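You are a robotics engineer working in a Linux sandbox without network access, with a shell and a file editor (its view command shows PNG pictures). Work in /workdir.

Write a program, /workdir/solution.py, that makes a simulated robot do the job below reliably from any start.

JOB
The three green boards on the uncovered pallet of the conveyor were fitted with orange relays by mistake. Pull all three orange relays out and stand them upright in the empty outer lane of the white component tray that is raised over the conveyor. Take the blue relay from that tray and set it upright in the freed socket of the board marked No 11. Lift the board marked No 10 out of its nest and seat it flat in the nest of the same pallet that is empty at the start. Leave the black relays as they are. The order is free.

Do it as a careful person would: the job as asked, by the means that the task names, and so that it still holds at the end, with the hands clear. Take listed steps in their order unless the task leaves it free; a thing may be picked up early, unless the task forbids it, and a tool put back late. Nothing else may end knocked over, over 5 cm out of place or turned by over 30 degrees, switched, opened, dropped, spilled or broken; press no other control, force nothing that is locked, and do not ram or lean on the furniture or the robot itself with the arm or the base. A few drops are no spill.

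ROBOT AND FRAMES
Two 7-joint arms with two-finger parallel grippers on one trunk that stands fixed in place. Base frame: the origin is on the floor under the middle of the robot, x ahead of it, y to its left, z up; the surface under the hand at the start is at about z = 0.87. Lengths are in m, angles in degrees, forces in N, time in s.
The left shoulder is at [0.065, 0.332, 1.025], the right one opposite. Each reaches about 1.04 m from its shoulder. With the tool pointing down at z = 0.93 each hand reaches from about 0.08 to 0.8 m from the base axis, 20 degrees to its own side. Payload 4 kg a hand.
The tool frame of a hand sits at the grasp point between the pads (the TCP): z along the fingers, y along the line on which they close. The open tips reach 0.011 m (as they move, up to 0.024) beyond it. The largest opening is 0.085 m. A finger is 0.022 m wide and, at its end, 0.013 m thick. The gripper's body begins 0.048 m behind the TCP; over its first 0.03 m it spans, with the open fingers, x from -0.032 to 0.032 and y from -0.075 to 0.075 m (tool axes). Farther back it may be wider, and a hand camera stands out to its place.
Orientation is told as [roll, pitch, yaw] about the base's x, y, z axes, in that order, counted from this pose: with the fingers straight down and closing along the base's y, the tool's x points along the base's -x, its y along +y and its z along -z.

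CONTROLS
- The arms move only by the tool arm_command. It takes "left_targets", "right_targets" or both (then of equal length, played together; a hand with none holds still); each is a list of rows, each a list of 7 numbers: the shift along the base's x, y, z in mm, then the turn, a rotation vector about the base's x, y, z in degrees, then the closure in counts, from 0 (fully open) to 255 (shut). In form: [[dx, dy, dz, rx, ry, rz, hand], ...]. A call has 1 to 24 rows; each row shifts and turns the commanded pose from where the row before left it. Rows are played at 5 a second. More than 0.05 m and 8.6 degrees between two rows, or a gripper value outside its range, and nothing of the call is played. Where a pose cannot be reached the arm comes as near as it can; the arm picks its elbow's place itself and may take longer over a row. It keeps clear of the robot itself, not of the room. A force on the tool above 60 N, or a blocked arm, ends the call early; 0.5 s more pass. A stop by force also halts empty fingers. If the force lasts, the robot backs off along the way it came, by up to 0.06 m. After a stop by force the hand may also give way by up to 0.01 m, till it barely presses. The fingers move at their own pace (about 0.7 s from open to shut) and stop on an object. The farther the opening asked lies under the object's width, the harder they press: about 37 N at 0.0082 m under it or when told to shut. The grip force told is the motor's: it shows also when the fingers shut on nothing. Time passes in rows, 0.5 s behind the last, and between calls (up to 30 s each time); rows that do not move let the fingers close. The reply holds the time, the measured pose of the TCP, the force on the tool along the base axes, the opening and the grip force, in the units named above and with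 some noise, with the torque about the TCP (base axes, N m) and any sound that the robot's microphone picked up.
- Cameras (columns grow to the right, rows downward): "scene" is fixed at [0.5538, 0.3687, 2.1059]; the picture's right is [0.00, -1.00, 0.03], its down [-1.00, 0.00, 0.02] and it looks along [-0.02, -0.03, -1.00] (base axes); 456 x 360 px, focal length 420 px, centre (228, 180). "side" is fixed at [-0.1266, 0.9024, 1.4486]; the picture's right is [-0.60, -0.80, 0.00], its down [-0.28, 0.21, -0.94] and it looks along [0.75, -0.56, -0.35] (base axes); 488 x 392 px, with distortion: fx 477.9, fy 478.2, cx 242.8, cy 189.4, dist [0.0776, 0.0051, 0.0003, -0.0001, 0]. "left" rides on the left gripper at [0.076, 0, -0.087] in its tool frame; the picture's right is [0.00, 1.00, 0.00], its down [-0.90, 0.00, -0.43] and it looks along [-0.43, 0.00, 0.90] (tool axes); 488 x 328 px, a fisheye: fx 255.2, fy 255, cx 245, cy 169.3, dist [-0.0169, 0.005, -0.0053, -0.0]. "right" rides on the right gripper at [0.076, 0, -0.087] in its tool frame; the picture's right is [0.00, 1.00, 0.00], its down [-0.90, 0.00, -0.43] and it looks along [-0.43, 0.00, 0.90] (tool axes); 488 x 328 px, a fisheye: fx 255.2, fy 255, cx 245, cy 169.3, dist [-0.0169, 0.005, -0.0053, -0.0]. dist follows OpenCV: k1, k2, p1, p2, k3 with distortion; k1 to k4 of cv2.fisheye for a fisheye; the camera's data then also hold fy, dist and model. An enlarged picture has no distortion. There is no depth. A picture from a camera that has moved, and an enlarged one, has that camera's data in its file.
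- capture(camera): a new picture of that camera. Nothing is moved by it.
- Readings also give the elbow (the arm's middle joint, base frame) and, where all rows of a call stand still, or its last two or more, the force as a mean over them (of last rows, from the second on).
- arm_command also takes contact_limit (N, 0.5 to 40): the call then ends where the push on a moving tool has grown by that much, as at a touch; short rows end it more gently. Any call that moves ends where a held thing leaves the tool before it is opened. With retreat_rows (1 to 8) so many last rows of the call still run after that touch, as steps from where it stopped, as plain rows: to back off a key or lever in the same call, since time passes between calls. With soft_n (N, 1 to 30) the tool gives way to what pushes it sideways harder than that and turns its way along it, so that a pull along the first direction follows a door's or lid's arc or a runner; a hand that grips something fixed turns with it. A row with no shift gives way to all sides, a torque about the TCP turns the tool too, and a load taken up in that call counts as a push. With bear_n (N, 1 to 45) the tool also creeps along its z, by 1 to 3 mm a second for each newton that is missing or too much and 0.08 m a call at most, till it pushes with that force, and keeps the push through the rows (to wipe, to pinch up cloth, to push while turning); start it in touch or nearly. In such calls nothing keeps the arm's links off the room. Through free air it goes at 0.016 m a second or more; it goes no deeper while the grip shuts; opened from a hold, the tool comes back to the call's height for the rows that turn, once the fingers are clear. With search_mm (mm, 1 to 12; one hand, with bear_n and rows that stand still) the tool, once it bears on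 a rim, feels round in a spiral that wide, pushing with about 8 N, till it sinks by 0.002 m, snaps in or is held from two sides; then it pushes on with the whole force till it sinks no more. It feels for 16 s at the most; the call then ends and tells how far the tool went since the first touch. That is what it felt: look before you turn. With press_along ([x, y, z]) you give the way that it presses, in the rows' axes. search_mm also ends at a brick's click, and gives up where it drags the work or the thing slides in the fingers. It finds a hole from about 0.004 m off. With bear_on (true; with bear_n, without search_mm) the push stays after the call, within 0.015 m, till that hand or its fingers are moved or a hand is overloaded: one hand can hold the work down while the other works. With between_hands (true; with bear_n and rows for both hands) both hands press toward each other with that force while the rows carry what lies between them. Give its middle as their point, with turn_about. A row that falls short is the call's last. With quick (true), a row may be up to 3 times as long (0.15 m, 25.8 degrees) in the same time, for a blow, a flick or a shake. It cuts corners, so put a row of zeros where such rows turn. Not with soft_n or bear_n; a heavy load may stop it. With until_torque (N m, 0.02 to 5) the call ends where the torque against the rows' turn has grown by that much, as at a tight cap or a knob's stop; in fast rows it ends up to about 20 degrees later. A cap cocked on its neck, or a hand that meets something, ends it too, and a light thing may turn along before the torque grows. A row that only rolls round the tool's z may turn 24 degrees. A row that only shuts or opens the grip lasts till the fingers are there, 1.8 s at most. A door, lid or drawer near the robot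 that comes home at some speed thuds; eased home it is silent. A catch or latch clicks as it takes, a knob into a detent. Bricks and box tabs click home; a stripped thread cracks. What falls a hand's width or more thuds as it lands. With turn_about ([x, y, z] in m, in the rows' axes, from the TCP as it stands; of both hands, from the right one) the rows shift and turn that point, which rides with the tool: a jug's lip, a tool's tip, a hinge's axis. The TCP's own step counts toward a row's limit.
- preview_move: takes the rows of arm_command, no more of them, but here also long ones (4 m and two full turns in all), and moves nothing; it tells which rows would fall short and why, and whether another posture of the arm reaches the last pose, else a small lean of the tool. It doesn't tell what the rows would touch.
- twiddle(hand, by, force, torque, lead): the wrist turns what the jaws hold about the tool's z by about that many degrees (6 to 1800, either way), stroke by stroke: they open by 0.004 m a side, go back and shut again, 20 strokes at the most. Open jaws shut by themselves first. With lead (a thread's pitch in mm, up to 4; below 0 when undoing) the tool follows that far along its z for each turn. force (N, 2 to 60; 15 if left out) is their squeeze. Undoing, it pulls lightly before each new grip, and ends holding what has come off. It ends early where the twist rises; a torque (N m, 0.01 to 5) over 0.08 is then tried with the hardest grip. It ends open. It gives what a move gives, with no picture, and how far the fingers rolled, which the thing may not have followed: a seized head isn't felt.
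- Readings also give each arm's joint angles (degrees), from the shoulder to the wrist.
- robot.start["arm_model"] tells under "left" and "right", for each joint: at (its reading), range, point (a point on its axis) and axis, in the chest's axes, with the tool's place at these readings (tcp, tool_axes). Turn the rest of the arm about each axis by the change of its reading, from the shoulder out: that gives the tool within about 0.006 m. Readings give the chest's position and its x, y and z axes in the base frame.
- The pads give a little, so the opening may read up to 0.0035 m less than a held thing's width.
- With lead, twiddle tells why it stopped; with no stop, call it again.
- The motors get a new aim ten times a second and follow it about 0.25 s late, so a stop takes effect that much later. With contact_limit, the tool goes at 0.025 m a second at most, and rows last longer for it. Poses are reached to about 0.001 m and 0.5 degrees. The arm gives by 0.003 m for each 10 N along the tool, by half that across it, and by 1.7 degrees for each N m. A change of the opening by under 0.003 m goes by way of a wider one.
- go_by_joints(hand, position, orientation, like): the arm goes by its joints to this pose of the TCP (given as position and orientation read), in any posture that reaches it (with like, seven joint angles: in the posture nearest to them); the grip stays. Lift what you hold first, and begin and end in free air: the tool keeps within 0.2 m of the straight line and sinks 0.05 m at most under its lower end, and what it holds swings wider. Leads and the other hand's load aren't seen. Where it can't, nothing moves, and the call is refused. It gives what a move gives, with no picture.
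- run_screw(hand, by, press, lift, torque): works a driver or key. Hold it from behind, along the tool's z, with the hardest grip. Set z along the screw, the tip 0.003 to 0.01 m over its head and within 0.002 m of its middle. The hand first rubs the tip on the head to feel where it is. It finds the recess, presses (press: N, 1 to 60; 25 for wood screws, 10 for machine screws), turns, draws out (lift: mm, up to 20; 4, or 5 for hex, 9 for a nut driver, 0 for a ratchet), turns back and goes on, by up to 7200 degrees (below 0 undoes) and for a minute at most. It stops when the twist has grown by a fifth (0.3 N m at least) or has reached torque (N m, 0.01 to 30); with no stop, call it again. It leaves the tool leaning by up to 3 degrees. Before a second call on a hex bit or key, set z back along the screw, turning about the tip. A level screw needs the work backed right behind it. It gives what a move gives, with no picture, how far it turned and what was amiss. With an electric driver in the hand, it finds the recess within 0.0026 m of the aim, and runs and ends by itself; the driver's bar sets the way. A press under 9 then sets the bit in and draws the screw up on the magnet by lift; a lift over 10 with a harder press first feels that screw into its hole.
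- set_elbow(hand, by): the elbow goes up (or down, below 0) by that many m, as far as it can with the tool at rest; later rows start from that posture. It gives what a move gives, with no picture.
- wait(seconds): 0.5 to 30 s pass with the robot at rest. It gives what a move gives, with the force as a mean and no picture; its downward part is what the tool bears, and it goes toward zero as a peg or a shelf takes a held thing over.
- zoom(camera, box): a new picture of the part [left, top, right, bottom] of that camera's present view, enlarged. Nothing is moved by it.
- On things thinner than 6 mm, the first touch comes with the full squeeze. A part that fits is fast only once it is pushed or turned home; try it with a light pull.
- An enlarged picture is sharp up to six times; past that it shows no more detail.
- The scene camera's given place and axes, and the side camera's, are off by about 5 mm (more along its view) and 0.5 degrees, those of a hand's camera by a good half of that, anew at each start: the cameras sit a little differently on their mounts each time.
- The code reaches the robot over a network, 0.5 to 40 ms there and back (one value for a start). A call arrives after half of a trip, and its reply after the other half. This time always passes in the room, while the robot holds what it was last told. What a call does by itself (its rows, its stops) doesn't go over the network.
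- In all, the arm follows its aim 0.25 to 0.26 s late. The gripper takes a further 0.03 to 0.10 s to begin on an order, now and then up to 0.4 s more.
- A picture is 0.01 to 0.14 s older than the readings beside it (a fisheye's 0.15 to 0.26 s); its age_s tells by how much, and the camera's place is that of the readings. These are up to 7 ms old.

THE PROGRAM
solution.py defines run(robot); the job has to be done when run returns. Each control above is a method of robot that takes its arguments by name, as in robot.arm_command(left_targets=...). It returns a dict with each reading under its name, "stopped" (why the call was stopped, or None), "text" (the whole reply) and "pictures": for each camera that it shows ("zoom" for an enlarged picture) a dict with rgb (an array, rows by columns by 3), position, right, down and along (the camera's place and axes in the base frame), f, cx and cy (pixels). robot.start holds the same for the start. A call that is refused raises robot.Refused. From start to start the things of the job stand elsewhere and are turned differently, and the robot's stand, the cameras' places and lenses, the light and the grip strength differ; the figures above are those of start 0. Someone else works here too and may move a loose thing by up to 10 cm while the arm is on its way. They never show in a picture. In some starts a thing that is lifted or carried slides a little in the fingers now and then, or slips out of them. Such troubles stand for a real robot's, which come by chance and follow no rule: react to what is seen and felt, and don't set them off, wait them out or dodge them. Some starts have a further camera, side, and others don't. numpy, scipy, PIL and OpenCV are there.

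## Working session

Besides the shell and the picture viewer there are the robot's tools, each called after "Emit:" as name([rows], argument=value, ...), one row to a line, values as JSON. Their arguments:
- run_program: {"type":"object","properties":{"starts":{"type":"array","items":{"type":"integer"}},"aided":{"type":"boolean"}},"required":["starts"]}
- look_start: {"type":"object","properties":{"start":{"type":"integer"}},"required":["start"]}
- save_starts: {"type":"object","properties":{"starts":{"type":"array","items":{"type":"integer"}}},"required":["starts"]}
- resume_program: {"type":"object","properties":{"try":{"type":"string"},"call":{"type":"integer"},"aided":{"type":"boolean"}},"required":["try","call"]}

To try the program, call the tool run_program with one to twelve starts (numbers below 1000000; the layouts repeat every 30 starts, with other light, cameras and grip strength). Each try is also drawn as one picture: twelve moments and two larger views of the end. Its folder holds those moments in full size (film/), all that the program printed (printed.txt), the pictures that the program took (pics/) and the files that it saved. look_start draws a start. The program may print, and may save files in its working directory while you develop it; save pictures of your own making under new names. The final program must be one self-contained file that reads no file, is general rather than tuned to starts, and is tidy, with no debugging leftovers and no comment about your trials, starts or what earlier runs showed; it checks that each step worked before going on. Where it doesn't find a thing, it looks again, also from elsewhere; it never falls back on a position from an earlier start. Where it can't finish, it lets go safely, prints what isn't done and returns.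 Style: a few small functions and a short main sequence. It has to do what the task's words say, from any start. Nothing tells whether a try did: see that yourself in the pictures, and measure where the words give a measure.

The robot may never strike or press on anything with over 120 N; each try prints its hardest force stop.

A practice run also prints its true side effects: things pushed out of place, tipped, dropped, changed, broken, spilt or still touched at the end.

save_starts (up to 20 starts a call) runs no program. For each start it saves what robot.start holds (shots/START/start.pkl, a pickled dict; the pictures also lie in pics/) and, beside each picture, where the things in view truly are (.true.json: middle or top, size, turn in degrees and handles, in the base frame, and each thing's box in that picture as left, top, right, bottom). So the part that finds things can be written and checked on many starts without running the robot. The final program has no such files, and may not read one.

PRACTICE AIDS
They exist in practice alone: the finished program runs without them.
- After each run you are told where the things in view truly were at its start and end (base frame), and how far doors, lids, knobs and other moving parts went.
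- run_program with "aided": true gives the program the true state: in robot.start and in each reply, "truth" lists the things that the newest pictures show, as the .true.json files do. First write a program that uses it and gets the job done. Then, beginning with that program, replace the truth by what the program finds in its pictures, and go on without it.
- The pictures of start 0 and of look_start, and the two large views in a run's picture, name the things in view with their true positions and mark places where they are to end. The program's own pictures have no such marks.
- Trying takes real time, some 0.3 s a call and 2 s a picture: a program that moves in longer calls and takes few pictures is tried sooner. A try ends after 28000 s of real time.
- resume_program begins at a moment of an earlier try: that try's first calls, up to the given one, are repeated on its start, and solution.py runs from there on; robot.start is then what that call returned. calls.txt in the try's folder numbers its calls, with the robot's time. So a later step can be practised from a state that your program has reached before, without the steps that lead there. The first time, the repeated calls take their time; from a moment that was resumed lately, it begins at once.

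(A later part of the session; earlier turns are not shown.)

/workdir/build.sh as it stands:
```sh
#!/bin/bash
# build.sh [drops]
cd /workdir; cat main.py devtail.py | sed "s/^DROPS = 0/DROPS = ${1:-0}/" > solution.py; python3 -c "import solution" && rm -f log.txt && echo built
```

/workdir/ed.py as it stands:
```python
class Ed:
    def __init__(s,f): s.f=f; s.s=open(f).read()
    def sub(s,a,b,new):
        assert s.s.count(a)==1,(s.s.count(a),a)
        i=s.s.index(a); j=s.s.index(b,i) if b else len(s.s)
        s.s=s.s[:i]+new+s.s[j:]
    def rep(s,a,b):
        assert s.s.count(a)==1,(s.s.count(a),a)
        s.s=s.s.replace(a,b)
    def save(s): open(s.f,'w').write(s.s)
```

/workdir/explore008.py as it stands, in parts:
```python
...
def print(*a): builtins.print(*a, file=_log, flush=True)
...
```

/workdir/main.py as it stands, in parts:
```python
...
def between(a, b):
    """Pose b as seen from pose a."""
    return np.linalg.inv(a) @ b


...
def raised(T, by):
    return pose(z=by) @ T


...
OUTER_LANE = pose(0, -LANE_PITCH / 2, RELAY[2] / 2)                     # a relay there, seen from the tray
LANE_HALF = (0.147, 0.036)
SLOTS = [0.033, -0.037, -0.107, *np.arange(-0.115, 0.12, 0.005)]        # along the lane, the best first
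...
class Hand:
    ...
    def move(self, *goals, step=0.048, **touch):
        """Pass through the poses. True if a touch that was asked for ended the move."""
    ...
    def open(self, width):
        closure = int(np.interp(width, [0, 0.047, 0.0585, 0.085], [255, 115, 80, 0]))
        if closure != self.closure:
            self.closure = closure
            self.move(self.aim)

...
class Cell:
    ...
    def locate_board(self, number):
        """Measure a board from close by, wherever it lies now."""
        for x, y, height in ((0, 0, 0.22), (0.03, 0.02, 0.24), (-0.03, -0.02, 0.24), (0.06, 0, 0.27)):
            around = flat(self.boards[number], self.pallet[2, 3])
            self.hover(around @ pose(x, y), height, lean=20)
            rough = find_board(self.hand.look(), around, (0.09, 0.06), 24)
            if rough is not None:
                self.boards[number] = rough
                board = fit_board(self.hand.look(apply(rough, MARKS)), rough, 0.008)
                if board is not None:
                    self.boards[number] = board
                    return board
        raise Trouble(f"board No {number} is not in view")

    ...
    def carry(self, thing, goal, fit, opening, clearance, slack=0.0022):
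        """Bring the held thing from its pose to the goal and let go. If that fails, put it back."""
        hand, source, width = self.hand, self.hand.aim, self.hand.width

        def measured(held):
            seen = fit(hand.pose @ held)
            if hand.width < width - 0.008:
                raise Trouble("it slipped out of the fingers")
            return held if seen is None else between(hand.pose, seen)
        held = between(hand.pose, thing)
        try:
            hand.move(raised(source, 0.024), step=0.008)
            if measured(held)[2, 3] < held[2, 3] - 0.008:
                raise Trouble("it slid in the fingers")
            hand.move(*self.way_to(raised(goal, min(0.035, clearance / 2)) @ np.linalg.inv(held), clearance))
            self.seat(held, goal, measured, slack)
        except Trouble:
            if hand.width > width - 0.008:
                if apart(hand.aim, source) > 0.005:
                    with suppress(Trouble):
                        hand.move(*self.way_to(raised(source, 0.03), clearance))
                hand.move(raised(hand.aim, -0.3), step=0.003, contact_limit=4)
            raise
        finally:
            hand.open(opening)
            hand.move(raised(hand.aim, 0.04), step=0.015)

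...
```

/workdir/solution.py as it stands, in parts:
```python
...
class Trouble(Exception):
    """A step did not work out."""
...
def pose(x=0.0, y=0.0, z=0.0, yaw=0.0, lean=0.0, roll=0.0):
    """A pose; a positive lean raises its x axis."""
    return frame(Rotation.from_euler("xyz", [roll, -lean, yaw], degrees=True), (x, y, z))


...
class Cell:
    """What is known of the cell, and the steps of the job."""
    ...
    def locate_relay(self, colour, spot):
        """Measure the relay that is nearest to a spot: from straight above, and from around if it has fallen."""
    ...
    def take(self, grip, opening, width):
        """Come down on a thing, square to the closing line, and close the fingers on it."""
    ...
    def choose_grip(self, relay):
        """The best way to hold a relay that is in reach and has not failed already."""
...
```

View /workdir/v/m1.png

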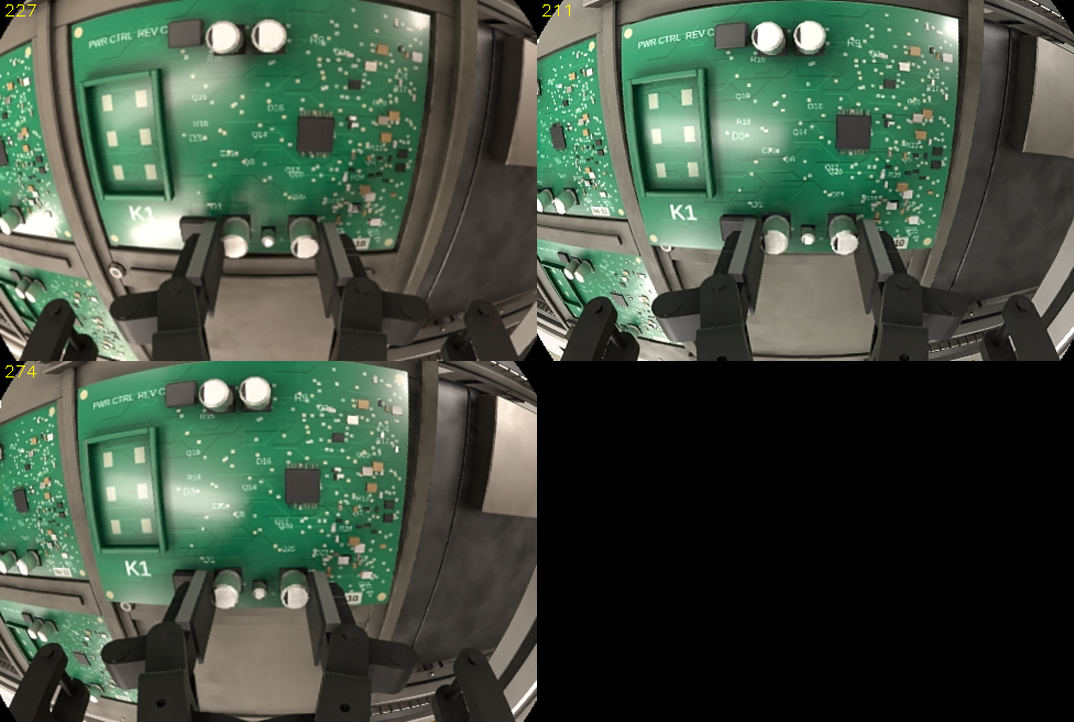

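```bash
cd /workdir && cat > e5.py <<'EOF'
from ed import Ed
e=Ed('main.py')
e.rep('''((0, 0, 0.22), (0.03, 0.02, 0.24), (-0.03, -0.02, 0.24), (0.06, 0, 0.27))''','''((-0.02, 0, 0.22), (-0.04, -0.02, 0.24), (-0.02, 0.03, 0.23), (0.04, 0, 0.27))''')
e.rep('''        held = between(hand.pose, thing)
        try:
            hand.move(raised(source, 0.024), step=0.008)
            if measured(held)[2, 3] < held[2, 3] - 0.008:
''','''        gripped = between(hand.pose, thing)
        try:
            hand.move(raised(source, 0.024), step=0.008)
            held = measured(gripped)
            if held[2, 3] < gripped[2, 3] - 0.008:
''')
e.save()
EOF
python3 e5.py; grep -h "truth" runs/015_start4/log.txt | sed -E "s/\('circu[^)]*\),? ?//g" | grep -E ", 10[78][0-9]," | cut -c1-150 | head -40; python3 - <<'EOF'
import glob,re
for f in sorted(glob.glob('runs/*/log.txt')):
    t=open(f).read(); g=re.findall(r'locate_relay \[, blue, <.*?>\] -> <(\S+) (\S+) (\S+)',t)
    b=re.findall(r"\('relay', (\d+), (\d+), (10[78]\d)",t)
    if g and b:
        first=max(b[:2],key=lambda x:int(x[1]))
        if abs(float(g[0][0])-int(first[0]))>4 or abs(float(g[0][1])-int(first[1]))>4: print(f,first,g[0])
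EOF
```

```text
      truth 1 [('relay', 524, 300, 948, -90, 0), ('relay', 674, 300, 948, -90, 0), ('relay', 524, 113, 948, -90, 0), ('relay', 551, 713, 1079, -90, 0)
      truth 159 [('relay', 551, 713, 1079, -90, 0)]
      truth 216 [('relay', 669, 597, 1079, 92, 0)]
      truth 219 [('relay', 669, 598, 1079, 92, 0)]
      truth 283 [('relay', 600, 595, 1089, -88, 0)]
      truth 285 [('relay', 599, 595, 1089, -88, 0)]
      truth 286 [('relay', 598, 596, 1079, -88, 0)]
      truth 311 [('relay', 669, 598, 1079, 92, 0)]
      truth 313 [('relay', 528, 593, 1089, -88, 0)]
      truth 314 [('relay', 528, 593, 1079, -88, 0)]
      truth 358 [('relay', 525, 623, 1079, -88, 0)]
      truth 416 [('relay', 524, 623, 1079, -88, 0)]
      truth 451 [('relay', 529, 593, 1079, 92, 1)]
      truth 454 [('relay', 529, 593, 1079, 92, 0)]
runs/012_start2/log.txt ('451', '776', '1079') ('500.9', '713.2', '1079.0')
runs/015_start2/log.txt ('451', '776', '1079') ('500.7', '713.2', '1079.1')
runs/016_start1/log.txt ('546', '737', '1079') ('550.9', '714.6', '1079.1')
```

```bash
cd /workdir && awk '/^31[0-9] arm/{f=1} f{print} /^36[0-9] arm/{exit}' runs/015_start4/log.txt | sed -E "s/ q \[[^]]*\]//; s/\('circu[^)]*\),? ?//g" | grep -v "find_pattern\|\[\]$" | cut -c1-135 | head -50
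```

```text
310 arm 362.3 [0.5212, 0.593, 1.1239] [0.1, 30.5, -177.7] F [0.3, -0.7, 0.2] w 0.0323 
      truth 310 [('relay', 529, 593, 1104, -88, 1)]
      truth 311 [('relay', 669, 598, 1079, 92, 0)]
    share 0.55 <528.8 592.8 1103.4 | r-0.7 l0.4 y1.7>
  * fit_held [orange] -> <528.8 592.8 1103.4 | r-0.7 l0.4 y1.7>
      truth 313 [('relay', 528, 593, 1089, -88, 0)]
314 arm 366.3 [0.5206, 0.5922, 1.0994] [-0.6, 30.1, -177.6] F [0.1, 0.9, 0.1] w 0.0323 stopped in row 10 (left hand): the force on the 
      truth 314 [('relay', 528, 593, 1079, -88, 0)]
    share 0.54 <528.2 592.6 1078.5 | r0.5 l0.0 y2.3>
  * fit_held [orange] -> <528.2 592.6 1078.5 | r0.5 l0.0 y2.3>
  * seat [, <-3.7 -0.3 -21.1 | r-0.0 l-30.4 y-0.1>, <528.9 592.8 1079.0 | r0.0 l-0.0 y2.0>, , 0.032] -> None
318 arm 369.2 [0.5212, 0.5933, 1.1396] [-0.7, 30.1, -177.6] F [-0.2, 0.3, -0.4] w 0.0468 
319 arm 370.5 [0.4896, 0.5779, 1.1539] [-0.1, 30.0, 179.9] F [0.2, -0.3, 0.1] w 0.0468 
  * find_blobs [view322, orange] -> [<527.9 592.3 1094.0 | r0.0 l-0.0 y2.0>]
    share 1.00 <528.1 592.6 1078.4 | r0.0 l-0.4 y2.4>
  * fit_upright [view324, orange] -> <528.1 592.6 1078.4 | r0.0 l-0.4 y2.4>
  * locate_relay [, orange, <528.9 592.8 1079.0 | r0.0 l-0.0 y2.0>] -> <528.1 592.6 1078.4 | r0.0 l-0.4 y2.4>
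  * is_home [, orange, <528.1 592.6 1078.4 | r0.0 l-0.4 y2.4>] -> True
325 arm 378.4 [0.4653, 0.0469, 1.0468] [-0.2, 19.7, 179.9] F [0.5, -0.3, -0.2] w 0.0849 
  * fit_board [view329] -> <522.2 60.8 933.0 | r0.4 l0.0 y0.0>
  * board_is_home [] -> False
330 arm 381.6 [0.4783, 0.0495, 1.0066] [-0.4, -0.2, 179.9] F [0.5, 0.3, 0.1] w 0.0849 
335 arm 387.5 [0.4792, 0.048, 0.9626] [-0.4, -0.2, 179.9] F [-0.1, 0.6, 0.1] w 0.059 
  * take [, <478.6 48.6 962.6 | r0.4 l0.0 y0.0>, 0.059, 0.044] -> None
337 arm 390.5 [0.479, 0.0486, 0.9868] [-0.4, -0.2, 179.9] F [-0.3, -0.7, 0.0] w 0.0434 
338 arm 392.6 [0.6301, 0.0497, 0.9869] [-0.1, -0.4, 179.9] F [-0.4, 0.3, -1.0] w 0.0434 
  * fit_board [view340] -> None
341 arm 394.3 [0.6291, 0.049, 0.9724] [-0.1, -0.5, 179.9] F [0.2, 0.0, -0.9] w 0.0434 
343 arm 397.8 [0.6295, 0.0494, 0.9629] [-0.3, -0.3, 179.9] F [-0.8, 0.8, 0.3] w 0.0434 stopped in row 11 (left hand): the force on the 
  * fit_board [view345] -> None
  * seat [, <43.0 12.5 -30.0 | r-0.0 l0.1 y0.1>, <672.3 61.6 932.7 | r0.0 l-0.0 y0.0>, , 0.043] -> None
347 arm 400.6 [0.6297, 0.0497, 1.0026] [0.2, -0.5, 179.9] F [0.7, -0.1, -0.8] w 0.0582 
348 arm 405.6 [0.6301, 0.5818, 1.1537] [0.4, 30.1, 180.0] F [0.2, -0.7, 0.3] w 0.0582 
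    share 1.00 <668.9 597.7 1078.5 | r-0.1 l0.4 y-178.1>
  * is_home [, orange, <668.9 597.7 1078.5 | r-0.1 l0.4 y-178.1>] -> True
  * still_home [orange] -> True
352 arm 410.9 [0.6365, 0.2833, 1.0224] [0.2, 29.9, 179.9] F [-0.4, -0.1, 0.6] w 0.0852 
    share 1.00 <675.5 298.8 947.7 | r0.5 l-0.3 y0.3>
  * is_home [, blue, <675.5 298.8 947.7 | r0.5 l-0.3 y0.3>] -> True
  * still_home [blue] -> True
355 arm 415.2 [0.5582, 0.5812, 1.1524] [0.2, 29.9, 180.0] F [-0.8, 0.0, 1.0] w 0.0852 
    share 1.00 <597.8 596.1 1078.4 | r0.1 l-0.3 y2.1>
  * is_home [, orange, <597.8 596.1 1078.4 | r0.1 l-0.3 y2.1>] -> True
  * still_home [orange] -> True
358 arm 417.5 [0.4877, 0.5772, 1.1523] [0.2, 30.0, 179.9] F [0.3, 0.0, -0.8] w 0.0852 
      truth 358 [('relay', 525, 623, 1079, -88, 0)]
      truth 360 [('relay', 676, 299, 948, -90, 0)]
    share 0.33 <530.1 596.2 1089.9 | r5.9 l-15.6 y5.4>
  * still_home [orange] -> False
361 arm 423.3 [0.5177, 0.0674, 1.0613] [0.1, 29.9, 179.9] F [0.1, 1.0, 0.0] w 0.0852 
```

```bash
cd /workdir && sed -i 's/^LANE_HALF = (0.147, 0.036)/LANE_HALF = (0.152, 0.042)/' main.py && ./build.sh 0 && sed -n '780,788p' runs/016_start1/calls.txt | cut -c1-140
```

```text
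built
780 874.6 s arm_command
781 875.9 s arm_command
782 879.0 s arm_command
783 880.3 s arm_command
784 881.5 s arm_command
785 883.2 s arm_command
786 884.4 s arm_command
787 885.1 s arm_command
788 885.1 s zoom
```

Emit:
resume_program(try="016_start1", call=788, aided=true)

```text
start 1: the program crashed; ended at 881 s after 0 calls; force stops 0; side effects: blue relay tipped; stock relay tipped; stock relay was dropped, not set down; blue relay was dropped, not set down; picture: runs/020_start1/film.png
truly, at the start (base frame, m): relay middle [0.524, 0.3, 0.948], turned -90.0 degrees; third lane of the cell component tray top [0.631, 0.602, 1.064], turned -90.0 degrees; relay middle [0.674, 0.3, 0.948], turned -90.0 degrees; relay middle [0.524, 0.113, 0.948], turned -90.0 degrees; relay middle [0.551, 0.714, 1.079], turned -90.0 degrees; relay socket of board No 11 top [0.674, 0.3, 0.933], turned -90.0 degrees; circuit board middle [0.522, 0.061, 0.941], turned -90.0 degrees; back right nest of pallet 3 top [0.672, 0.061, 0.931], turned -90.0 degrees; main switch middle [0.295, -0.335, 0.79], turned to 90.0 degrees (shut 0.0, open 90.0); emergency stop cover middle [0.291, 0.244, 0.903], turned to -0.0 degrees (shut 0.0, open 135.0); conveyor direction switch middle [0.292, 0.323, 0.885], turned to 0.0 degrees (shut -45.0, open 45.0); conveyor emergency stop middle [0.292, 0.244, 0.897], slid to 0.0 (shut 0.0, open 0.007); conveyor key switch middle [0.292, 0.287, 0.885], turned to 0.0 degrees (shut 0.0, open 90.0); conveyor start button middle [0.292, 0.36, 0.875], slid to -0.0 (shut 0.0, open 0.004); conveyor stop button middle [0.292, 0.398, 0.875], slid to -0.0 (shut 0.0, open 0.004); circuit board middle [0.522, 0.248, 0.941], turned -90.0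 degrees
truly, at the end (base frame, m): relay middle [0.522, 0.301, 0.948], turned -90.0 degrees; third lane of the cell component tray top [0.632, 0.633, 1.064], turned -92.0 degrees; relay middle [0.704, 0.433, 0.902], turned 136.0 degrees; relay middle [0.52, 0.114, 0.948], turned -89.0 degrees; relay middle [0.596, 0.251, 0.957], turned 1.0 degrees; relay socket of board No 11 top [0.673, 0.3, 0.933], turned -90.0 degrees; circuit board middle [0.52, 0.062, 0.941], turned -89.0 degrees; back right nest of pallet 3 top [0.67, 0.061, 0.931], turned -90.0 degrees; circuit board middle [0.52, 0.248, 0.941], turned -90.0 degrees; board pallet middle [0.595, 0.163, 0.945], turned -90.0 degrees; emergency stop cover middle [0.291, 0.244, 0.903], turned to -0.0 degrees (shut 0.0, open 135.0); conveyor emergency stop middle [0.292, 0.244, 0.897], slid to 0.0 (shut 0.0, open 0.007); main switch middle [0.295, -0.335, 0.79], turned to 90.0 degrees (shut 0.0, open 90.0); conveyor key switch middle [0.292, 0.287, 0.885], turned to 0.0 degrees (shut 0.0, open 90.0); conveyor direction switch middle [0.292, 0.323, 0.885], turned to 0.0 degrees (shut -45.0, open 45.0); circuit board middle [0.671, 0.248, 0.941], turned -90.0 degrees
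truly, parts that move: main switch turns from 0 (shut) to 90 (open) degrees: 90 at the start, 90 to 90 on the way, 90 at the end; emergency stop cover turns from 0 (shut) to 135 (open) degrees: -0 at the start, -0 to -0 on the way, -0 at the end; conveyor direction switch turns from -45 (shut) to 45 (open) degrees: 0 at the start, 0 to 0 on the way, 0 at the end; conveyor emergency stop slides from 0 (shut) to 7 (open) mm: 0 at the start, 0 to 0 on the way, 0 at the end; conveyor key switch turns from 0 (shut) to 90 (open) degrees: 0 at the start, 0 to 0 on the way, 0 at the end; conveyor start button slides from 0 (shut) to 4 (open) mm: -0 at the start, -0 to -0 on the way, -0 at the end; conveyor stop button slides from 0 (shut) to 4 (open) mm: -0 at the start, -0 to -0 on the way, -0 at the end
Traceback (most recent call last):
  File "solution.py", line 965, in run
    global _rng; _rng = np.random.default_rng(int(np.asarray(robot.start['pictures']['left']['rgb']).sum()))
                                                             ~~~~~~~~~~~~~~~~~~~~~~~^^^^^^^^
KeyError: 'left'
```

```bash
cd /workdir && cat > scen_gap.py <<'EOF'

_mr = Cell.move_relay
def _plant(self, colour, spot):
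    if _state.get('planted'): return _mr(self, colour, spot)
    _state['planted'] = True
    relay = self.locate_relay(colour, spot); grip, axis = self.choose_grip(relay); self.take(grip, 0.047, 0.032)
    h = self.hand; h.move(raised(h.aim, 0.06), step=0.01)
    x, y, yaw = _rng.uniform(-0.12, 0.03), _rng.uniform(0.25, 0.275), _rng.uniform(-40, 40)
    h.move(self.pallet @ pose(x, y, 0.075, yaw, 30)); h.open(0.06); h.move(raised(h.aim, 0.03))
    raise Trouble('planted %.3f %.3f %.0f' % (x, y, yaw))
Cell.move_relay = _plant
EOF
./build.sh 0 && cat scen_gap.py >> solution.py
```

```text
built
```

Emit:
run_program(starts=[0,2,7,13], aided=true)

```text
start 0: the program ran to its end; ended at 679 s after 605 calls; force stops 0; side effects: stock relay tipped; stock relay was dropped, not set down; picture: runs/021_start0/film.png
truly, at the start (base frame, m): relay middle [0.524, 0.3, 0.948], turned -90.0 degrees; third lane of the cell component tray top [0.631, 0.635, 1.064], turned -90.0 degrees; relay middle [0.674, 0.3, 0.948], turned -90.0 degrees; relay middle [0.524, 0.113, 0.948], turned -90.0 degrees; relay middle [0.551, 0.747, 1.079], turned -90.0 degrees; relay socket of board No 11 top [0.674, 0.3, 0.933], turned -90.0 degrees; circuit board middle [0.522, 0.061, 0.941], turned -90.0 degrees; back right nest of pallet 3 top [0.672, 0.061, 0.931], turned -90.0 degrees; main switch middle [0.295, -0.335, 0.79], turned to 90.0 degrees (shut 0.0, open 90.0); emergency stop cover middle [0.291, 0.244, 0.903], turned to -0.0 degrees (shut 0.0, open 135.0); conveyor direction switch middle [0.292, 0.323, 0.885], turned to 0.0 degrees (shut -45.0, open 45.0); conveyor emergency stop middle [0.292, 0.244, 0.897], slid to 0.0 (shut 0.0, open 0.007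); conveyor key switch middle [0.292, 0.287, 0.885], turned to 0.0 degrees (shut 0.0, open 90.0); conveyor start button middle [0.292, 0.36, 0.875], slid to -0.0 (shut 0.0, open 0.004); conveyor stop button middle [0.292, 0.398, 0.875], slid to -0.0 (shut 0.0, open 0.004); circuit board middle [0.522, 0.248, 0.941], turned -90.0 degrees
truly, at the end (base frame, m): relay middle [0.602, 0.634, 1.079], turned -90.0 degrees; third lane of the cell component tray top [0.631, 0.635, 1.064], turned -90.0 degrees; relay middle [0.536, 0.42, 0.835], turned -90.0 degrees; relay middle [0.671, 0.634, 1.079], turned -90.0 degrees; relay middle [0.674, 0.299, 0.948], turned -90.0 degrees; relay socket of board No 11 top [0.675, 0.299, 0.933], turned -90.0 degrees; circuit board middle [0.673, 0.062, 0.941], turned -90.0 degrees; back right nest of pallet 3 top [0.673, 0.061, 0.931], turned -90.0 degrees; circuit board middle [0.522, 0.602, 0.941], turned -90.0 degrees; circuit board middle [0.522, 0.246, 0.941], turned -90.0 degrees; main switch middle [0.295, -0.335, 0.79], turned to 90.0 degrees (shut 0.0, open 90.0); cell component tray middle [0.631, 0.727, 1.071], turned -90.0 degrees; circuit board middle [0.672, 0.602, 0.941], turned -90.0 degrees; circuit board middle [0.672, 0.247, 0.941], turned -90.0 degrees; conveyor stop button middle [0.292, 0.398, 0.875], slid to -0.0 (shut 0.0, open 0.004); conveyor start button middle [0.292, 0.36, 0.875], slid to -0.0 (shut 0.0, open 0.004)
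truly, parts that move: main switch turns from 0 (shut) to 90 (open) degrees: 90 at the start, 90 to 90 on the way, 90 at the end; emergency stop cover turns from 0 (shut) to 135 (open) degrees: -0 at the start, -0 to -0 on the way, -0 at the end; conveyor direction switch turns from -45 (shut) to 45 (open) degrees: 0 at the start, 0 to 0 on the way, 0 at the end; conveyor emergency stop slides from 0 (shut) to 7 (open) mm: 0 at the start, 0 to 0 on the way, 0 at the end; conveyor key switch turns from 0 (shut) to 90 (open) degrees: 0 at the start, 0 to 0 on the way, 0 at the end; conveyor start button slides from 0 (shut) to 4 (open) mm: -0 at the start, -0 to -0 on the way, -0 at the end; conveyor stop button slides from 0 (shut) to 4 (open) mm: -0 at the start, -0 to -0 on the way, -0 at the end
Setback: planted -0.039 0.267 7
Setback: the fingers touched something on the way down
Setback: the fingers touched something on the way down
Setback: the fingers touched something on the way down
Setback: the fingers touched something on the way down
Setback: the grip missed
Setback: the fingers touched something on the way down
Setback: it is not where it was
Setback: it slid in the fingers
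Setback: it is not where it was
Setback: the fingers touched something on the way down
Not done: place an orange relay

start 2: the program ran to its end; ended at 375 s after 351 calls; force stops 0; side effects: stock relay tipped; stock relay was dropped, not set down; picture: runs/021_start2/film.png
truly, at the start (base frame, m): relay middle [0.474, 0.3, 0.948], turned -90.0 degrees; third lane of the cell component tray top [0.581, 0.601, 1.064], turned -90.0 degrees; relay middle [0.624, 0.3, 0.948], turned -90.0 degrees; relay middle [0.474, 0.113, 0.948], turned -90.0 degrees; relay middle [0.501, 0.713, 1.079], turned -90.0 degrees; relay socket of board No 11 top [0.624, 0.3, 0.933], turned -90.0 degrees; circuit board middle [0.472, 0.061, 0.941], turned -90.0 degrees; back right nest of pallet 3 top [0.622, 0.061, 0.931], turned -90.0 degrees; main switch middle [0.245, -0.335, 0.79], turned to 90.0 degrees (shut 0.0, open 90.0); relay middle [0.451, 0.776, 1.079], turned -91.0 degrees; conveyor stop button middle [0.242, 0.398, 0.875], slid to -0.0 (shut 0.0, open 0.004); circuit board middle [0.472, 0.602, 0.941], turned -90.0 degrees; conveyor start button middle [0.242, 0.36, 0.875], slid to -0.0 (shut 0.0, open 0.004); conveyor direction switch middle [0.242, 0.323, 0.885], turned to 0.0 degrees (shut -45.0, open 45.0); cell component tray middle [0.581, 0.693, 1.071], turned -90.0 degrees; relay middle [0.502, 0.776, 1.079], turned -90.0 degrees
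truly, at the end (base frame, m): relay middle [0.545, 0.6, 1.079], turned -90.0 degrees; third lane of the cell component tray top [0.581, 0.601, 1.064], turned -90.0 degrees; relay middle [0.362, 0.31, 0.826], turned -4.0 degrees; relay middle [0.614, 0.6, 1.079], turned -90.0 degrees; relay middle [0.624, 0.301, 0.948], turned -90.0 degrees; relay socket of board No 11 top [0.624, 0.301, 0.933], turned -90.0 degrees; circuit board middle [0.623, 0.061, 0.941], turned -90.0 degrees; back right nest of pallet 3 top [0.623, 0.061, 0.931], turned -90.0 degrees; circuit board middle [0.472, 0.248, 0.941], turned -90.0 degrees; circuit board middle [0.472, 0.602, 0.941], turned -90.0 degrees; cell component tray middle [0.581, 0.693, 1.071], turned -90.0 degrees; main switch middle [0.245, -0.335, 0.79], turned to 90.0 degrees (shut 0.0, open 90.0); relay middle [0.451, 0.776, 1.079], turned -91.0 degrees; circuit board middle [0.623, 0.249, 0.941], turned -90.0 degrees; circuit board middle [0.622, 0.602, 0.941], turned -90.0 degrees; relay middle [0.502, 0.776, 1.079], turned -90.0 degrees
truly, parts that move: main switch turns from 0 (shut) to 90 (open) degrees: 90 at the start, 90 to 90 on the way, 90 at the end; conveyor stop button slides from 0 (shut) to 4 (open) mm: -0 at the start, -0 to -0 on the way, -0 at the end; conveyor start button slides from 0 (shut) to 4 (open) mm: -0 at the start, -0 to -0 on the way, -0 at the end; conveyor direction switch turns from -45 (shut) to 45 (open) degrees: 0 at the start, 0 to 0 on the way, 0 at the end; emergency stop cover turns from 0 (shut) to 135 (open) degrees: -0 at the start, -0 to -0 on the way, -0 at the end; conveyor emergency stop slides from 0 (shut) to 7 (open) mm: 0 at the start, 0 to 0 on the way, 0 at the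 end; conveyor key switch turns from 0 (shut) to 90 (open) degrees: 0 at the start, 0 to 0 on the way, 0 at the end
Setback: planted 0.014 0.265 37
Setback: stopped in row 1 (left hand): the held thing left the tool; the commanded pose is now the measured one
Not done: place an orange relay

start 7: the program ran to its end; ended at 385 s after 365 calls; force stops 0; side effects: none; picture: runs/021_start7/film.png
truly, at the start (base frame, m): relay middle [0.524, 0.3, 0.948], turned -90.0 degrees; third lane of the cell component tray top [0.631, 0.629, 1.064], turned -90.0 degrees; relay middle [0.674, 0.3, 0.948], turned -90.0 degrees; relay middle [0.524, 0.113, 0.948], turned -90.0 degrees; relay middle [0.551, 0.741, 1.079], turned -90.0 degrees; relay socket of board No 11 top [0.674, 0.3, 0.933], turned -90.0 degrees; circuit board middle [0.522, 0.061, 0.941], turned -90.0 degrees; back right nest of pallet 3 top [0.672, 0.061, 0.931], turned -90.0 degrees; main switch middle [0.295, -0.335, 0.79], turned to 90.0 degrees (shut 0.0, open 90.0); emergency stop cover middle [0.291, 0.244, 0.903], turned to -0.0 degrees (shut 0.0, open 135.0); conveyor direction switch middle [0.292, 0.323, 0.885], turned to 0.0 degrees (shut -45.0, open 45.0); conveyor emergency stop middle [0.292, 0.244, 0.897], slid to 0.0 (shut 0.0, open 0.007); conveyor key switch middle [0.292, 0.287, 0.885], turned to 0.0 degrees (shut 0.0, open 90.0); conveyor start button middle [0.292, 0.36, 0.875], slid to -0.0 (shut 0.0, open 0.004); conveyor stop button middle [0.292, 0.398, 0.875], slid to -0.0 (shut 0.0, open 0.004); circuit board middle [0.522, 0.248, 0.941], turned -90.0 degrees
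truly, at the end (base frame, m): relay middle [0.532, 0.627, 1.079], turned -90.0 degrees; third lane of the cell component tray top [0.631, 0.629, 1.064], turned -90.0 degrees; relay middle [0.672, 0.627, 1.079], turned 90.0 degrees; relay middle [0.602, 0.627, 1.079], turned -90.0 degrees; relay middle [0.674, 0.3, 0.948], turned -90.0 degrees; relay socket of board No 11 top [0.675, 0.3, 0.933], turned -90.0 degrees; circuit board middle [0.672, 0.061, 0.941], turned -90.0 degrees; back right nest of pallet 3 top [0.673, 0.061, 0.931], turned -90.0 degrees; circuit board middle [0.522, 0.602, 0.941], turned -90.0 degrees; cell component tray middle [0.631, 0.721, 1.071], turned -90.0 degrees; circuit board middle [0.523, 0.248, 0.941], turned -90.0 degrees; circuit board middle [0.672, 0.602, 0.941], turned -90.0 degrees; main switch middle [0.295, -0.335, 0.79], turned to 90.0 degrees (shut 0.0, open 90.0); relay middle [0.501, 0.804, 1.079], turned -91.0 degrees; relay middle [0.552, 0.804, 1.079], turned -90.0 degrees; circuit board middle [0.673, 0.248, 0.941], turned -90.0 degrees
truly, parts that move: main switch turns from 0 (shut) to 90 (open) degrees: 90 at the start, 90 to 90 on the way, 90 at the end; emergency stop cover turns from 0 (shut) to 135 (open) degrees: -0 at the start, -0 to -0 on the way, -0 at the end; conveyor direction switch turns from -45 (shut) to 45 (open) degrees: 0 at the start, 0 to 0 on the way, 0 at the end; conveyor emergency stop slides from 0 (shut) to 7 (open) mm: 0 at the start, 0 to 0 on the way, 0 at the end; conveyor key switch turns from 0 (shut) to 90 (open) degrees: 0 at the start, 0 to 0 on the way, 0 at the end; conveyor start button slides from 0 (shut) to 4 (open) mm: -0 at the start, -0 to -0 on the way, -0 at the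 end; conveyor stop button slides from 0 (shut) to 4 (open) mm: -0 at the start, -0 to -0 on the way, -0 at the end
Setback: planted 0.014 0.254 11

start 13: the program ran to its end; ended at 546 s after 512 calls; force stops 0; side effects: none; picture: runs/021_start13/film.png
truly, at the start (base frame, m): relay middle [0.524, 0.35, 0.948], turned -90.0 degrees; third lane of the cell component tray top [0.631, 0.68, 1.064], turned -90.0 degrees; relay middle [0.674, 0.35, 0.948], turned -90.0 degrees; relay middle [0.524, 0.163, 0.948], turned -90.0 degrees; relay middle [0.551, 0.792, 1.079], turned -90.0 degrees; relay socket of board No 11 top [0.674, 0.35, 0.933], turned -90.0 degrees; circuit board middle [0.522, 0.111, 0.941], turned -90.0 degrees; back right nest of pallet 3 top [0.672, 0.111, 0.931], turned -90.0 degrees; main switch middle [0.295, -0.285, 0.79], turned to 90.0 degrees (shut 0.0, open 90.0); emergency stop cover middle [0.291, 0.294, 0.903], turned to -0.0 degrees (shut 0.0, open 135.0); conveyor emergency stop middle [0.292, 0.294, 0.897], slid to 0.0 (shut 0.0, open 0.007); conveyor key switch middle [0.292, 0.337, 0.885], turned to 0.0 degrees (shut 0.0, open 90.0); conveyor direction switch middle [0.292, 0.373, 0.885], turned to 0.0 degrees (shut -45.0, open 45.0); conveyor start button middle [0.292, 0.41, 0.875], slid to -0.0 (shut 0.0, open 0.004); conveyor stop button middle [0.292, 0.448, 0.875], slid to -0.0 (shut 0.0, open 0.004); circuit board middle [0.522, 0.298, 0.941], turned -90.0 degrees
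truly, at the end (base frame, m): relay middle [0.526, 0.678, 1.079], turned -90.0 degrees; third lane of the cell component tray top [0.631, 0.68, 1.064], turned -90.0 degrees; relay middle [0.665, 0.678, 1.079], turned -90.0 degrees; relay middle [0.595, 0.678, 1.079], turned -90.0 degrees; relay middle [0.675, 0.349, 0.948], turned -90.0 degrees; relay socket of board No 11 top [0.675, 0.349, 0.933], turned -90.0 degrees; circuit board middle [0.673, 0.112, 0.941], turned -90.0 degrees; back right nest of pallet 3 top [0.673, 0.111, 0.931], turned -90.0 degrees; circuit board middle [0.522, 0.652, 0.941], turned -90.0 degrees; circuit board middle [0.521, 0.298, 0.941], turned -90.0 degrees; cell component tray middle [0.631, 0.772, 1.071], turned -90.0 degrees; main switch middle [0.295, -0.285, 0.79], turned to 90.0 degrees (shut 0.0, open 90.0); circuit board middle [0.672, 0.652, 0.941], turned -90.0 degrees; circuit board middle [0.673, 0.297, 0.941], turned -90.0 degrees; board pallet middle [0.598, 0.212, 0.945], turned -90.0 degrees; relay middle [0.501, 0.855, 1.079], turned -91.0 degrees
truly, parts that move: main switch turns from 0 (shut) to 90 (open) degrees: 90 at the start, 90 to 90 on the way, 90 at the end; emergency stop cover turns from 0 (shut) to 135 (open) degrees: -0 at the start, -0 to -0 on the way, -0 at the end; conveyor emergency stop slides from 0 (shut) to 7 (open) mm: 0 at the start, 0 to 0 on the way, 0 at the end; conveyor key switch turns from 0 (shut) to 90 (open) degrees: 0 at the start, 0 to 0 on the way, 0 at the end; conveyor direction switch turns from -45 (shut) to 45 (open) degrees: 0 at the start, 0 to 0 on the way, 0 at the end; conveyor start button slides from 0 (shut) to 4 (open) mm: -0 at the start, -0 to -0 on the way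, -0 at the end; conveyor stop button slides from 0 (shut) to 4 (open) mm: -0 at the start, -0 to -0 on the way, -0 at the end
Setback: planted -0.060 0.271 22
Setback: stopped in row 14 (left hand): the held thing left the tool; the commanded pose is now the measured one
Setback: stopped in row 8 (left hand): the held thing left the tool; the commanded pose is now the measured one
Setback: stopped in row 6 (left hand): the held thing left the tool; the commanded pose is now the measured one
```

```bash
cd /workdir && ls && wc -l main.py && sed -n 1,300p main.py
```

```text
brief.py
build.sh
core.py
devlib.py
devtail.py
dv.py
e1.py
e2.py
e3.py
e4.py
e5.py
ed.py
exp1.py
exp2.py
explore008.py
geo.py
kin.py
main.py
main_v1.py
main_v2.py
mont.py
mount0.npy
mount10.npy
mount9.npy
near.py
pics
runs
scen_gap.py
shots
solution.py
start0
t1.py
t_cal.py
t_cal2.py
t_cal3.py
t_col.py
t_dims.py
t_elbow.py
t_elbow2.py
t_fall.py
t_held.py
t_held2.py
t_label.py
t_scene.py
t_slide.py
t_tray.py
v
893 main.py
"""Swap the relays on a conveyor pallet and move one board, with the left arm and its hand camera.

Poses are 4 x 4 matrices in the base frame (m, degrees). The hand's frame has its origin at the
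TCP, z up along the fingers, y along the closing line and x toward the camera.
"""
from contextlib import suppress
from itertools import product

import cv2
import numpy as np
from scipy.optimize import least_squares
from scipy.spatial.transform import Rotation


class Trouble(Exception):
    """A step did not work out."""


class OutOfReach(Trouble):
    """The arm fell short of a pose."""


# ---------------------------------------------------------------- geometry

def frame(rotation, position):
    T = np.eye(4)
    T[:3, :3], T[:3, 3] = rotation.as_matrix(), position
    return T


def pose(x=0.0, y=0.0, z=0.0, yaw=0.0, lean=0.0, roll=0.0):
    """A pose; a positive lean raises its x axis."""
    return frame(Rotation.from_euler("xyz", [roll, -lean, yaw], degrees=True), (x, y, z))


def numbers_of(T):
    """The arguments of pose() that give T."""
    roll, pitch, yaw = Rotation.from_matrix(T[:3, :3]).as_euler("xyz", degrees=True)
    return np.r_[T[:3, 3], yaw, -pitch, roll]


def turn_between(a, b):
    return Rotation.from_matrix(b[:3, :3] @ a[:3, :3].T).as_rotvec(degrees=True)


def twist(v):
    """The small motion given by a shift in mm and a rotation vector in degrees."""
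    return frame(Rotation.from_rotvec(v[3:], degrees=True), np.asarray(v[:3]) / 1000)


def apply(T, points):
    return np.asarray(points) @ T[:3, :3].T + T[:3, 3]


def between(a, b):
    """Pose b as seen from pose a."""
    return np.linalg.inv(a) @ b


def yaw_of(T):
    return np.degrees(np.arctan2(T[1, 0], T[0, 0]))


def tilt_of(T):
    return np.degrees(np.arccos(np.clip(T[2, 2], -1, 1)))


def apart(a, b):
    """The level distance between two poses."""
    return np.linalg.norm(a[:2, 3] - b[:2, 3])


def raised(T, by):
    return pose(z=by) @ T


def flat(T, z):
    return pose(*T[:2, 3], z, yaw_of(T))


def solve(misfit, spread):
    """Robust least squares over parameters that are expected within `spread` of zero."""
    spread = np.array(spread, float)
    return least_squares(lambda x: np.r_[misfit(x), 0.3 * x / spread], np.zeros(len(spread)),
                         loss="soft_l1", f_scale=0.5).x


# ---------------------------------------------------------------- the parts and the gripper

PALLET_HEIGHT, TRAY_HEIGHT = 0.933, 1.064           # planes to search in; both are then measured
RELAY = np.array([0.050, 0.032, 0.030])
EDGE_RADIUS = 0.0011
CORNERS = np.array(list(product((-1, 1), repeat=3))) * (RELAY / 2 - EDGE_RADIUS)
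TAB_ROWS = [pose(0, side * y, z, roll=side * roll)  # on the sides and underneath, z out of the relay
            for side in (1, -1) for y, z, roll in ((0.016, -0.0103, -90), (0.013, -0.015, 180))]
MARKS = np.array([[x, y, 0] for x in (-0.054, 0.054) for y in (-0.074, 0.074)])
NESTS = np.array([[x, y] for y in (0.0933, -0.0933) for x in (0.0747, -0.0747)])
SOCKET = pose(0.002, 0.052, 0.0152)                 # a seated relay, on the board
LABEL = pose(-0.0542, -0.054)
LANE_PITCH = 0.112
OUTER_LANE = pose(0, -LANE_PITCH / 2, RELAY[2] / 2)                     # a relay there, seen from the tray
LANE_HALF = (0.152, 0.042)
SLOTS = [0.033, -0.037, -0.107, *np.arange(-0.115, 0.12, 0.005)]        # along the lane, the best first
COUNTS = {"orange": 3, "blue": 1}
TINTS = {"orange": (15, 42, 0.45), "blue": (205, 240, 0.25)}     # range of hue, least saturation

LEAN = 30
BOARD_GRIP = pose(-0.0435, -0.012, 0.0297)          # across the two front capacitors
BOARD_GRIP_WIDTH = 0.0437
CAMERA = pose(0.0764, 0, 0.0875, yaw=-90) @ pose(roll=180 - 25.5)
HAND_OUTLINE = np.array([[x, side * y, z] for side in (1, -1) for x, y, z in (
    (0.011, 0.045, -0.02), (-0.011, 0.045, -0.02), (0.032, 0.075, 0.06), (-0.032, 0.075, 0.06), (0.1, 0.03, 0.09),
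    (0.11, 0.04, 0.17), (0, 0.055, 0.16), (-0.055, 0, 0.16), (0, 0.06, 0.27), (-0.06, 0, 0.27))])
READY = pose(0.5, 0.27, 1.19, lean=LEAN)
READY_JOINTS = [0, 10, 0, 90, 0, 60, 0]
SWIVEL = 28                                         # how far the elbow may swing from upright
CLEARANCE = 0.1                                     # of the TCP over the pallet or the tray, with a relay


def board_pattern(x, y):
    return (abs(x) < 0.059) & (abs(y) < 0.079)


def pallet_pattern(x, y):
    return board_pattern(abs(x) - NESTS[0, 0], abs(y) - NESTS[0, 1])


def tray_pattern(x, y):
    return (abs(x) < 0.155) & (abs(abs(y - 0.002) - LANE_PITCH / 2) < 0.042)


# ---------------------------------------------------------------- pictures

class View:
    """A picture and the pose of its camera (x right, y down, z along the view)."""

    def __init__(self, picture, camera=None):
        self.lens, self.camera = picture, camera
        if camera is None:
            self.camera = np.eye(4)
            self.camera[:3] = np.column_stack([picture[k] for k in ("right", "down", "along", "position")])
        self.rgb = np.array(picture["rgb"], np.float32, order="C")

    def project(self, points, nudge=np.eye(4)):
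        x, y, z = np.moveaxis(apply(np.linalg.inv(self.camera @ nudge), points), -1, 0)
        scale = 1 / np.maximum(z, 1e-3)
        if self.lens.get("model") == "fisheye":
            r = np.hypot(x, y) + 1e-9
            angle = np.arctan2(r, z)
            scale = angle * np.polyval([*self.lens["dist"][::-1], 1], angle ** 2) / r
        f = self.lens["f"]
        return np.stack([f * x * scale + self.lens["cx"], self.lens.get("fy", f) * y * scale + self.lens["cy"]], -1)

    def sample(self, pixels):
        return cv2.remap(self.rgb, (pixels - 0.5).astype(np.float32), None, cv2.INTER_LINEAR)

    def plan(self, T, half, step):
        """The picture laid onto T's x-y plane: rows run along x, columns along y."""
        return self.sample(self.project(apply(T, grid(half, step))))

    def without(self, relays, growth):
        """Paint over relays that are known, so that they are not taken for another."""
        for relay in relays:
            if between(self.camera, relay)[2, 3] > 0.05:
                pixels = np.int32(self.project(apply(relay, CORNERS * growth)))
                cv2.fillConvexPoly(self.rgb, cv2.convexHull(pixels), (128, 128, 128))
        return self


def grid(half, step):
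    xs, ys = (np.arange(-round(h / step), round(h / step) + 1) * step for h in half)
    return np.stack(np.meshgrid(xs, ys, [0.0], indexing="ij"), -1)[:, :, 0]


def relay_mask(rgb, colour):
    hue, saturation, value = cv2.split(cv2.cvtColor(rgb, cv2.COLOR_RGB2HSV))
    low, high, least = TINTS[colour]
    return (hue > low) & (hue < high) & (saturation > least) & (saturation * value > 20)


def greenness(rgb):
    """High on a board, its parts included. A channel difference holds up under glare."""
    green = np.clip((rgb[..., 1] - rgb[..., 0] - 5) / 12, 0, 1)
    return cv2.morphologyEx(np.maximum(green, relay_mask(rgb, "orange")), cv2.MORPH_CLOSE, np.ones((7, 7)))


def whiteness(rgb):
    return rgb.min(-1) / 255


def peak(score):
    """The best score and its place in pixels from the middle."""
    i, j = np.unravel_index(np.argmax(score), score.shape)
    at = np.array([i, j], float)
    for axis, line in enumerate((score[max(i - 1, 0):i + 2, j], score[i, max(j - 1, 0):j + 2])):
        if len(line) == 3:
            at[axis] += 0.5 * (line[2] - line[0]) / (2 * line[1] - line[0] - line[2] + 1e-9)
    return float(score[i, j]), at - (np.array(score.shape) - 1) / 2


def best_match(image, template):
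    """Score and place of the best correlation. A faint chequer keeps blank parts from scoring."""
    chequer = 0.03 * (np.indices(image.shape).sum(0) % 2)
    return peak(cv2.matchTemplate(np.float32(image + chequer), np.float32(template), cv2.TM_CCOEFF_NORMED))


def find_pattern(view, measure, pattern, half, around, reach, yaws):
    """The best match of a flat pattern near a pose, as (score, pose)."""
    step = 0.002
    template = pattern(*np.moveaxis(grid(half, step)[..., :2], -1, 0))
    matches = []
    for yaw in yaws:
        turned = around @ pose(yaw=yaw)
        seen = measure(view.plan(turned, np.add(half, reach), step))
        score, at = best_match(seen, template)
        matches.append((score, turned @ pose(*at * step)))
    return max(matches, key=lambda match: match[0])


def find_pallet(view):
    score, pallet = find_pattern(view, greenness, pallet_pattern, (0.15, 0.19), pose(0.6, 0.2, PALLET_HEIGHT),
                                 (0.25, 0.5), (-6, 0, 6))
    return pallet if score > 0.45 else None


def find_tray(view, around, reach, yaws=(0,)):
    score, tray = find_pattern(view, whiteness, tray_pattern, (0.19, 0.125), around, reach, yaws)
    return tray if score > 0.4 else None


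def find_board(view, around, reach, turn=12):
    yaws = range(-turn, turn + 1, 3)
    score, board = find_pattern(view, greenness, board_pattern, (0.072, 0.092), around, reach, yaws)
    return board if score > 0.6 else None


def patches(mask):
    return cv2.findContours(np.uint8(mask), cv2.RETR_EXTERNAL, cv2.CHAIN_APPROX_SIMPLE)[0]


def find_blobs(view, colour, around, half, step=0.001):
    """The poses of relay-sized patches of a colour in the plane of `around`, nearest first."""
    seen = relay_mask(view.plan(around, half, step), colour)
    blobs = []
    for contour in patches(seen):
        if 0.0004 < cv2.contourArea(contour) * step ** 2 < 0.008:
            centre, size, angle = cv2.minAreaRect(contour[..., ::-1].copy())
            yaw = (angle + (90 if size[0] > size[1] else 0)) % 180 - 90
            at = (np.array(centre) - (np.array(seen.shape) - 1) / 2) * step
            blobs.append(around @ pose(*at, yaw=yaw))
    return sorted(blobs, key=lambda blob: apart(blob, around))


def find_marks(view, board, reach):
    """The board's round corner marks, as (view, place on the board, pixel)."""
    step = 0.00025
    disc = np.clip((0.003 - np.linalg.norm(grid((0.004, 0.004), step), axis=-1)) / 0.001, 0, 1)
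    found = []
    for mark in MARKS:
        patch = view.plan(board @ pose(*mark), (reach + 0.004,) * 2, step)
        score, at = best_match(patch[..., 0] / 255, disc)
        if score > 0.62:
            found.append((view, mark, view.project(apply(board, mark + [*at * step, 0]))))
    return found


def mark_errors(marks, board, nudge=np.eye(4)):
    return np.ravel([(view.project(apply(board, mark), nudge) - pixel) * 400 / view.lens["f"]
                     for view, mark, pixel in marks])


def fit_board(view, board, reach):
    """The board's pose from its corner marks, or None."""
    for reach in (reach, 0.003):
        marks = find_marks(view, board, reach)
        if len(marks) < 3:
            return None
        board = board @ twist(solve(lambda x: mark_errors(marks, board @ twist(x)), [20, 20, 10, 3, 3, 10]))
    return board if len(marks) == 4 and abs(mark_errors(marks, board)).max() < 2 else None


def read_label(view, board):
    """10 or 11 for a board with that number, else None: told by the text's width and its closed loops."""
    red = view.plan(board @ LABEL, (0.005, 0.012), 0.0001)[..., 0]
    white = np.uint8(red > np.percentile(red, [3, 85]) @ [0.56, 0.44])
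    contours, tree = cv2.findContours(white, cv2.RETR_TREE, cv2.CHAIN_APPROX_SIMPLE)
    if tree is None:
        return None
    areas, parents = np.array([cv2.contourArea(contour) for contour in contours]), tree[0, :, 3]
    glyphs = np.flatnonzero((parents == np.argmax(areas)) & (areas > 150))
    if len(glyphs) == 0 or np.ptp(np.concatenate([contours[i] for i in glyphs])[..., 0]) < 132:
        return None
    return {1: 11, 2: 10}.get(np.count_nonzero(np.isin(parents, glyphs) & (areas > 15)))


def find_outline(view, colour, relay, reach):
    """Points on a relay's silhouette, the outward normals, the pixels where its colour ends and if it does."""
    corners = view.project(apply(relay, CORNERS))
    hull = cv2.convexHull(corners.astype(np.float32), returnPoints=False).ravel()
    points, normals = [], []
```

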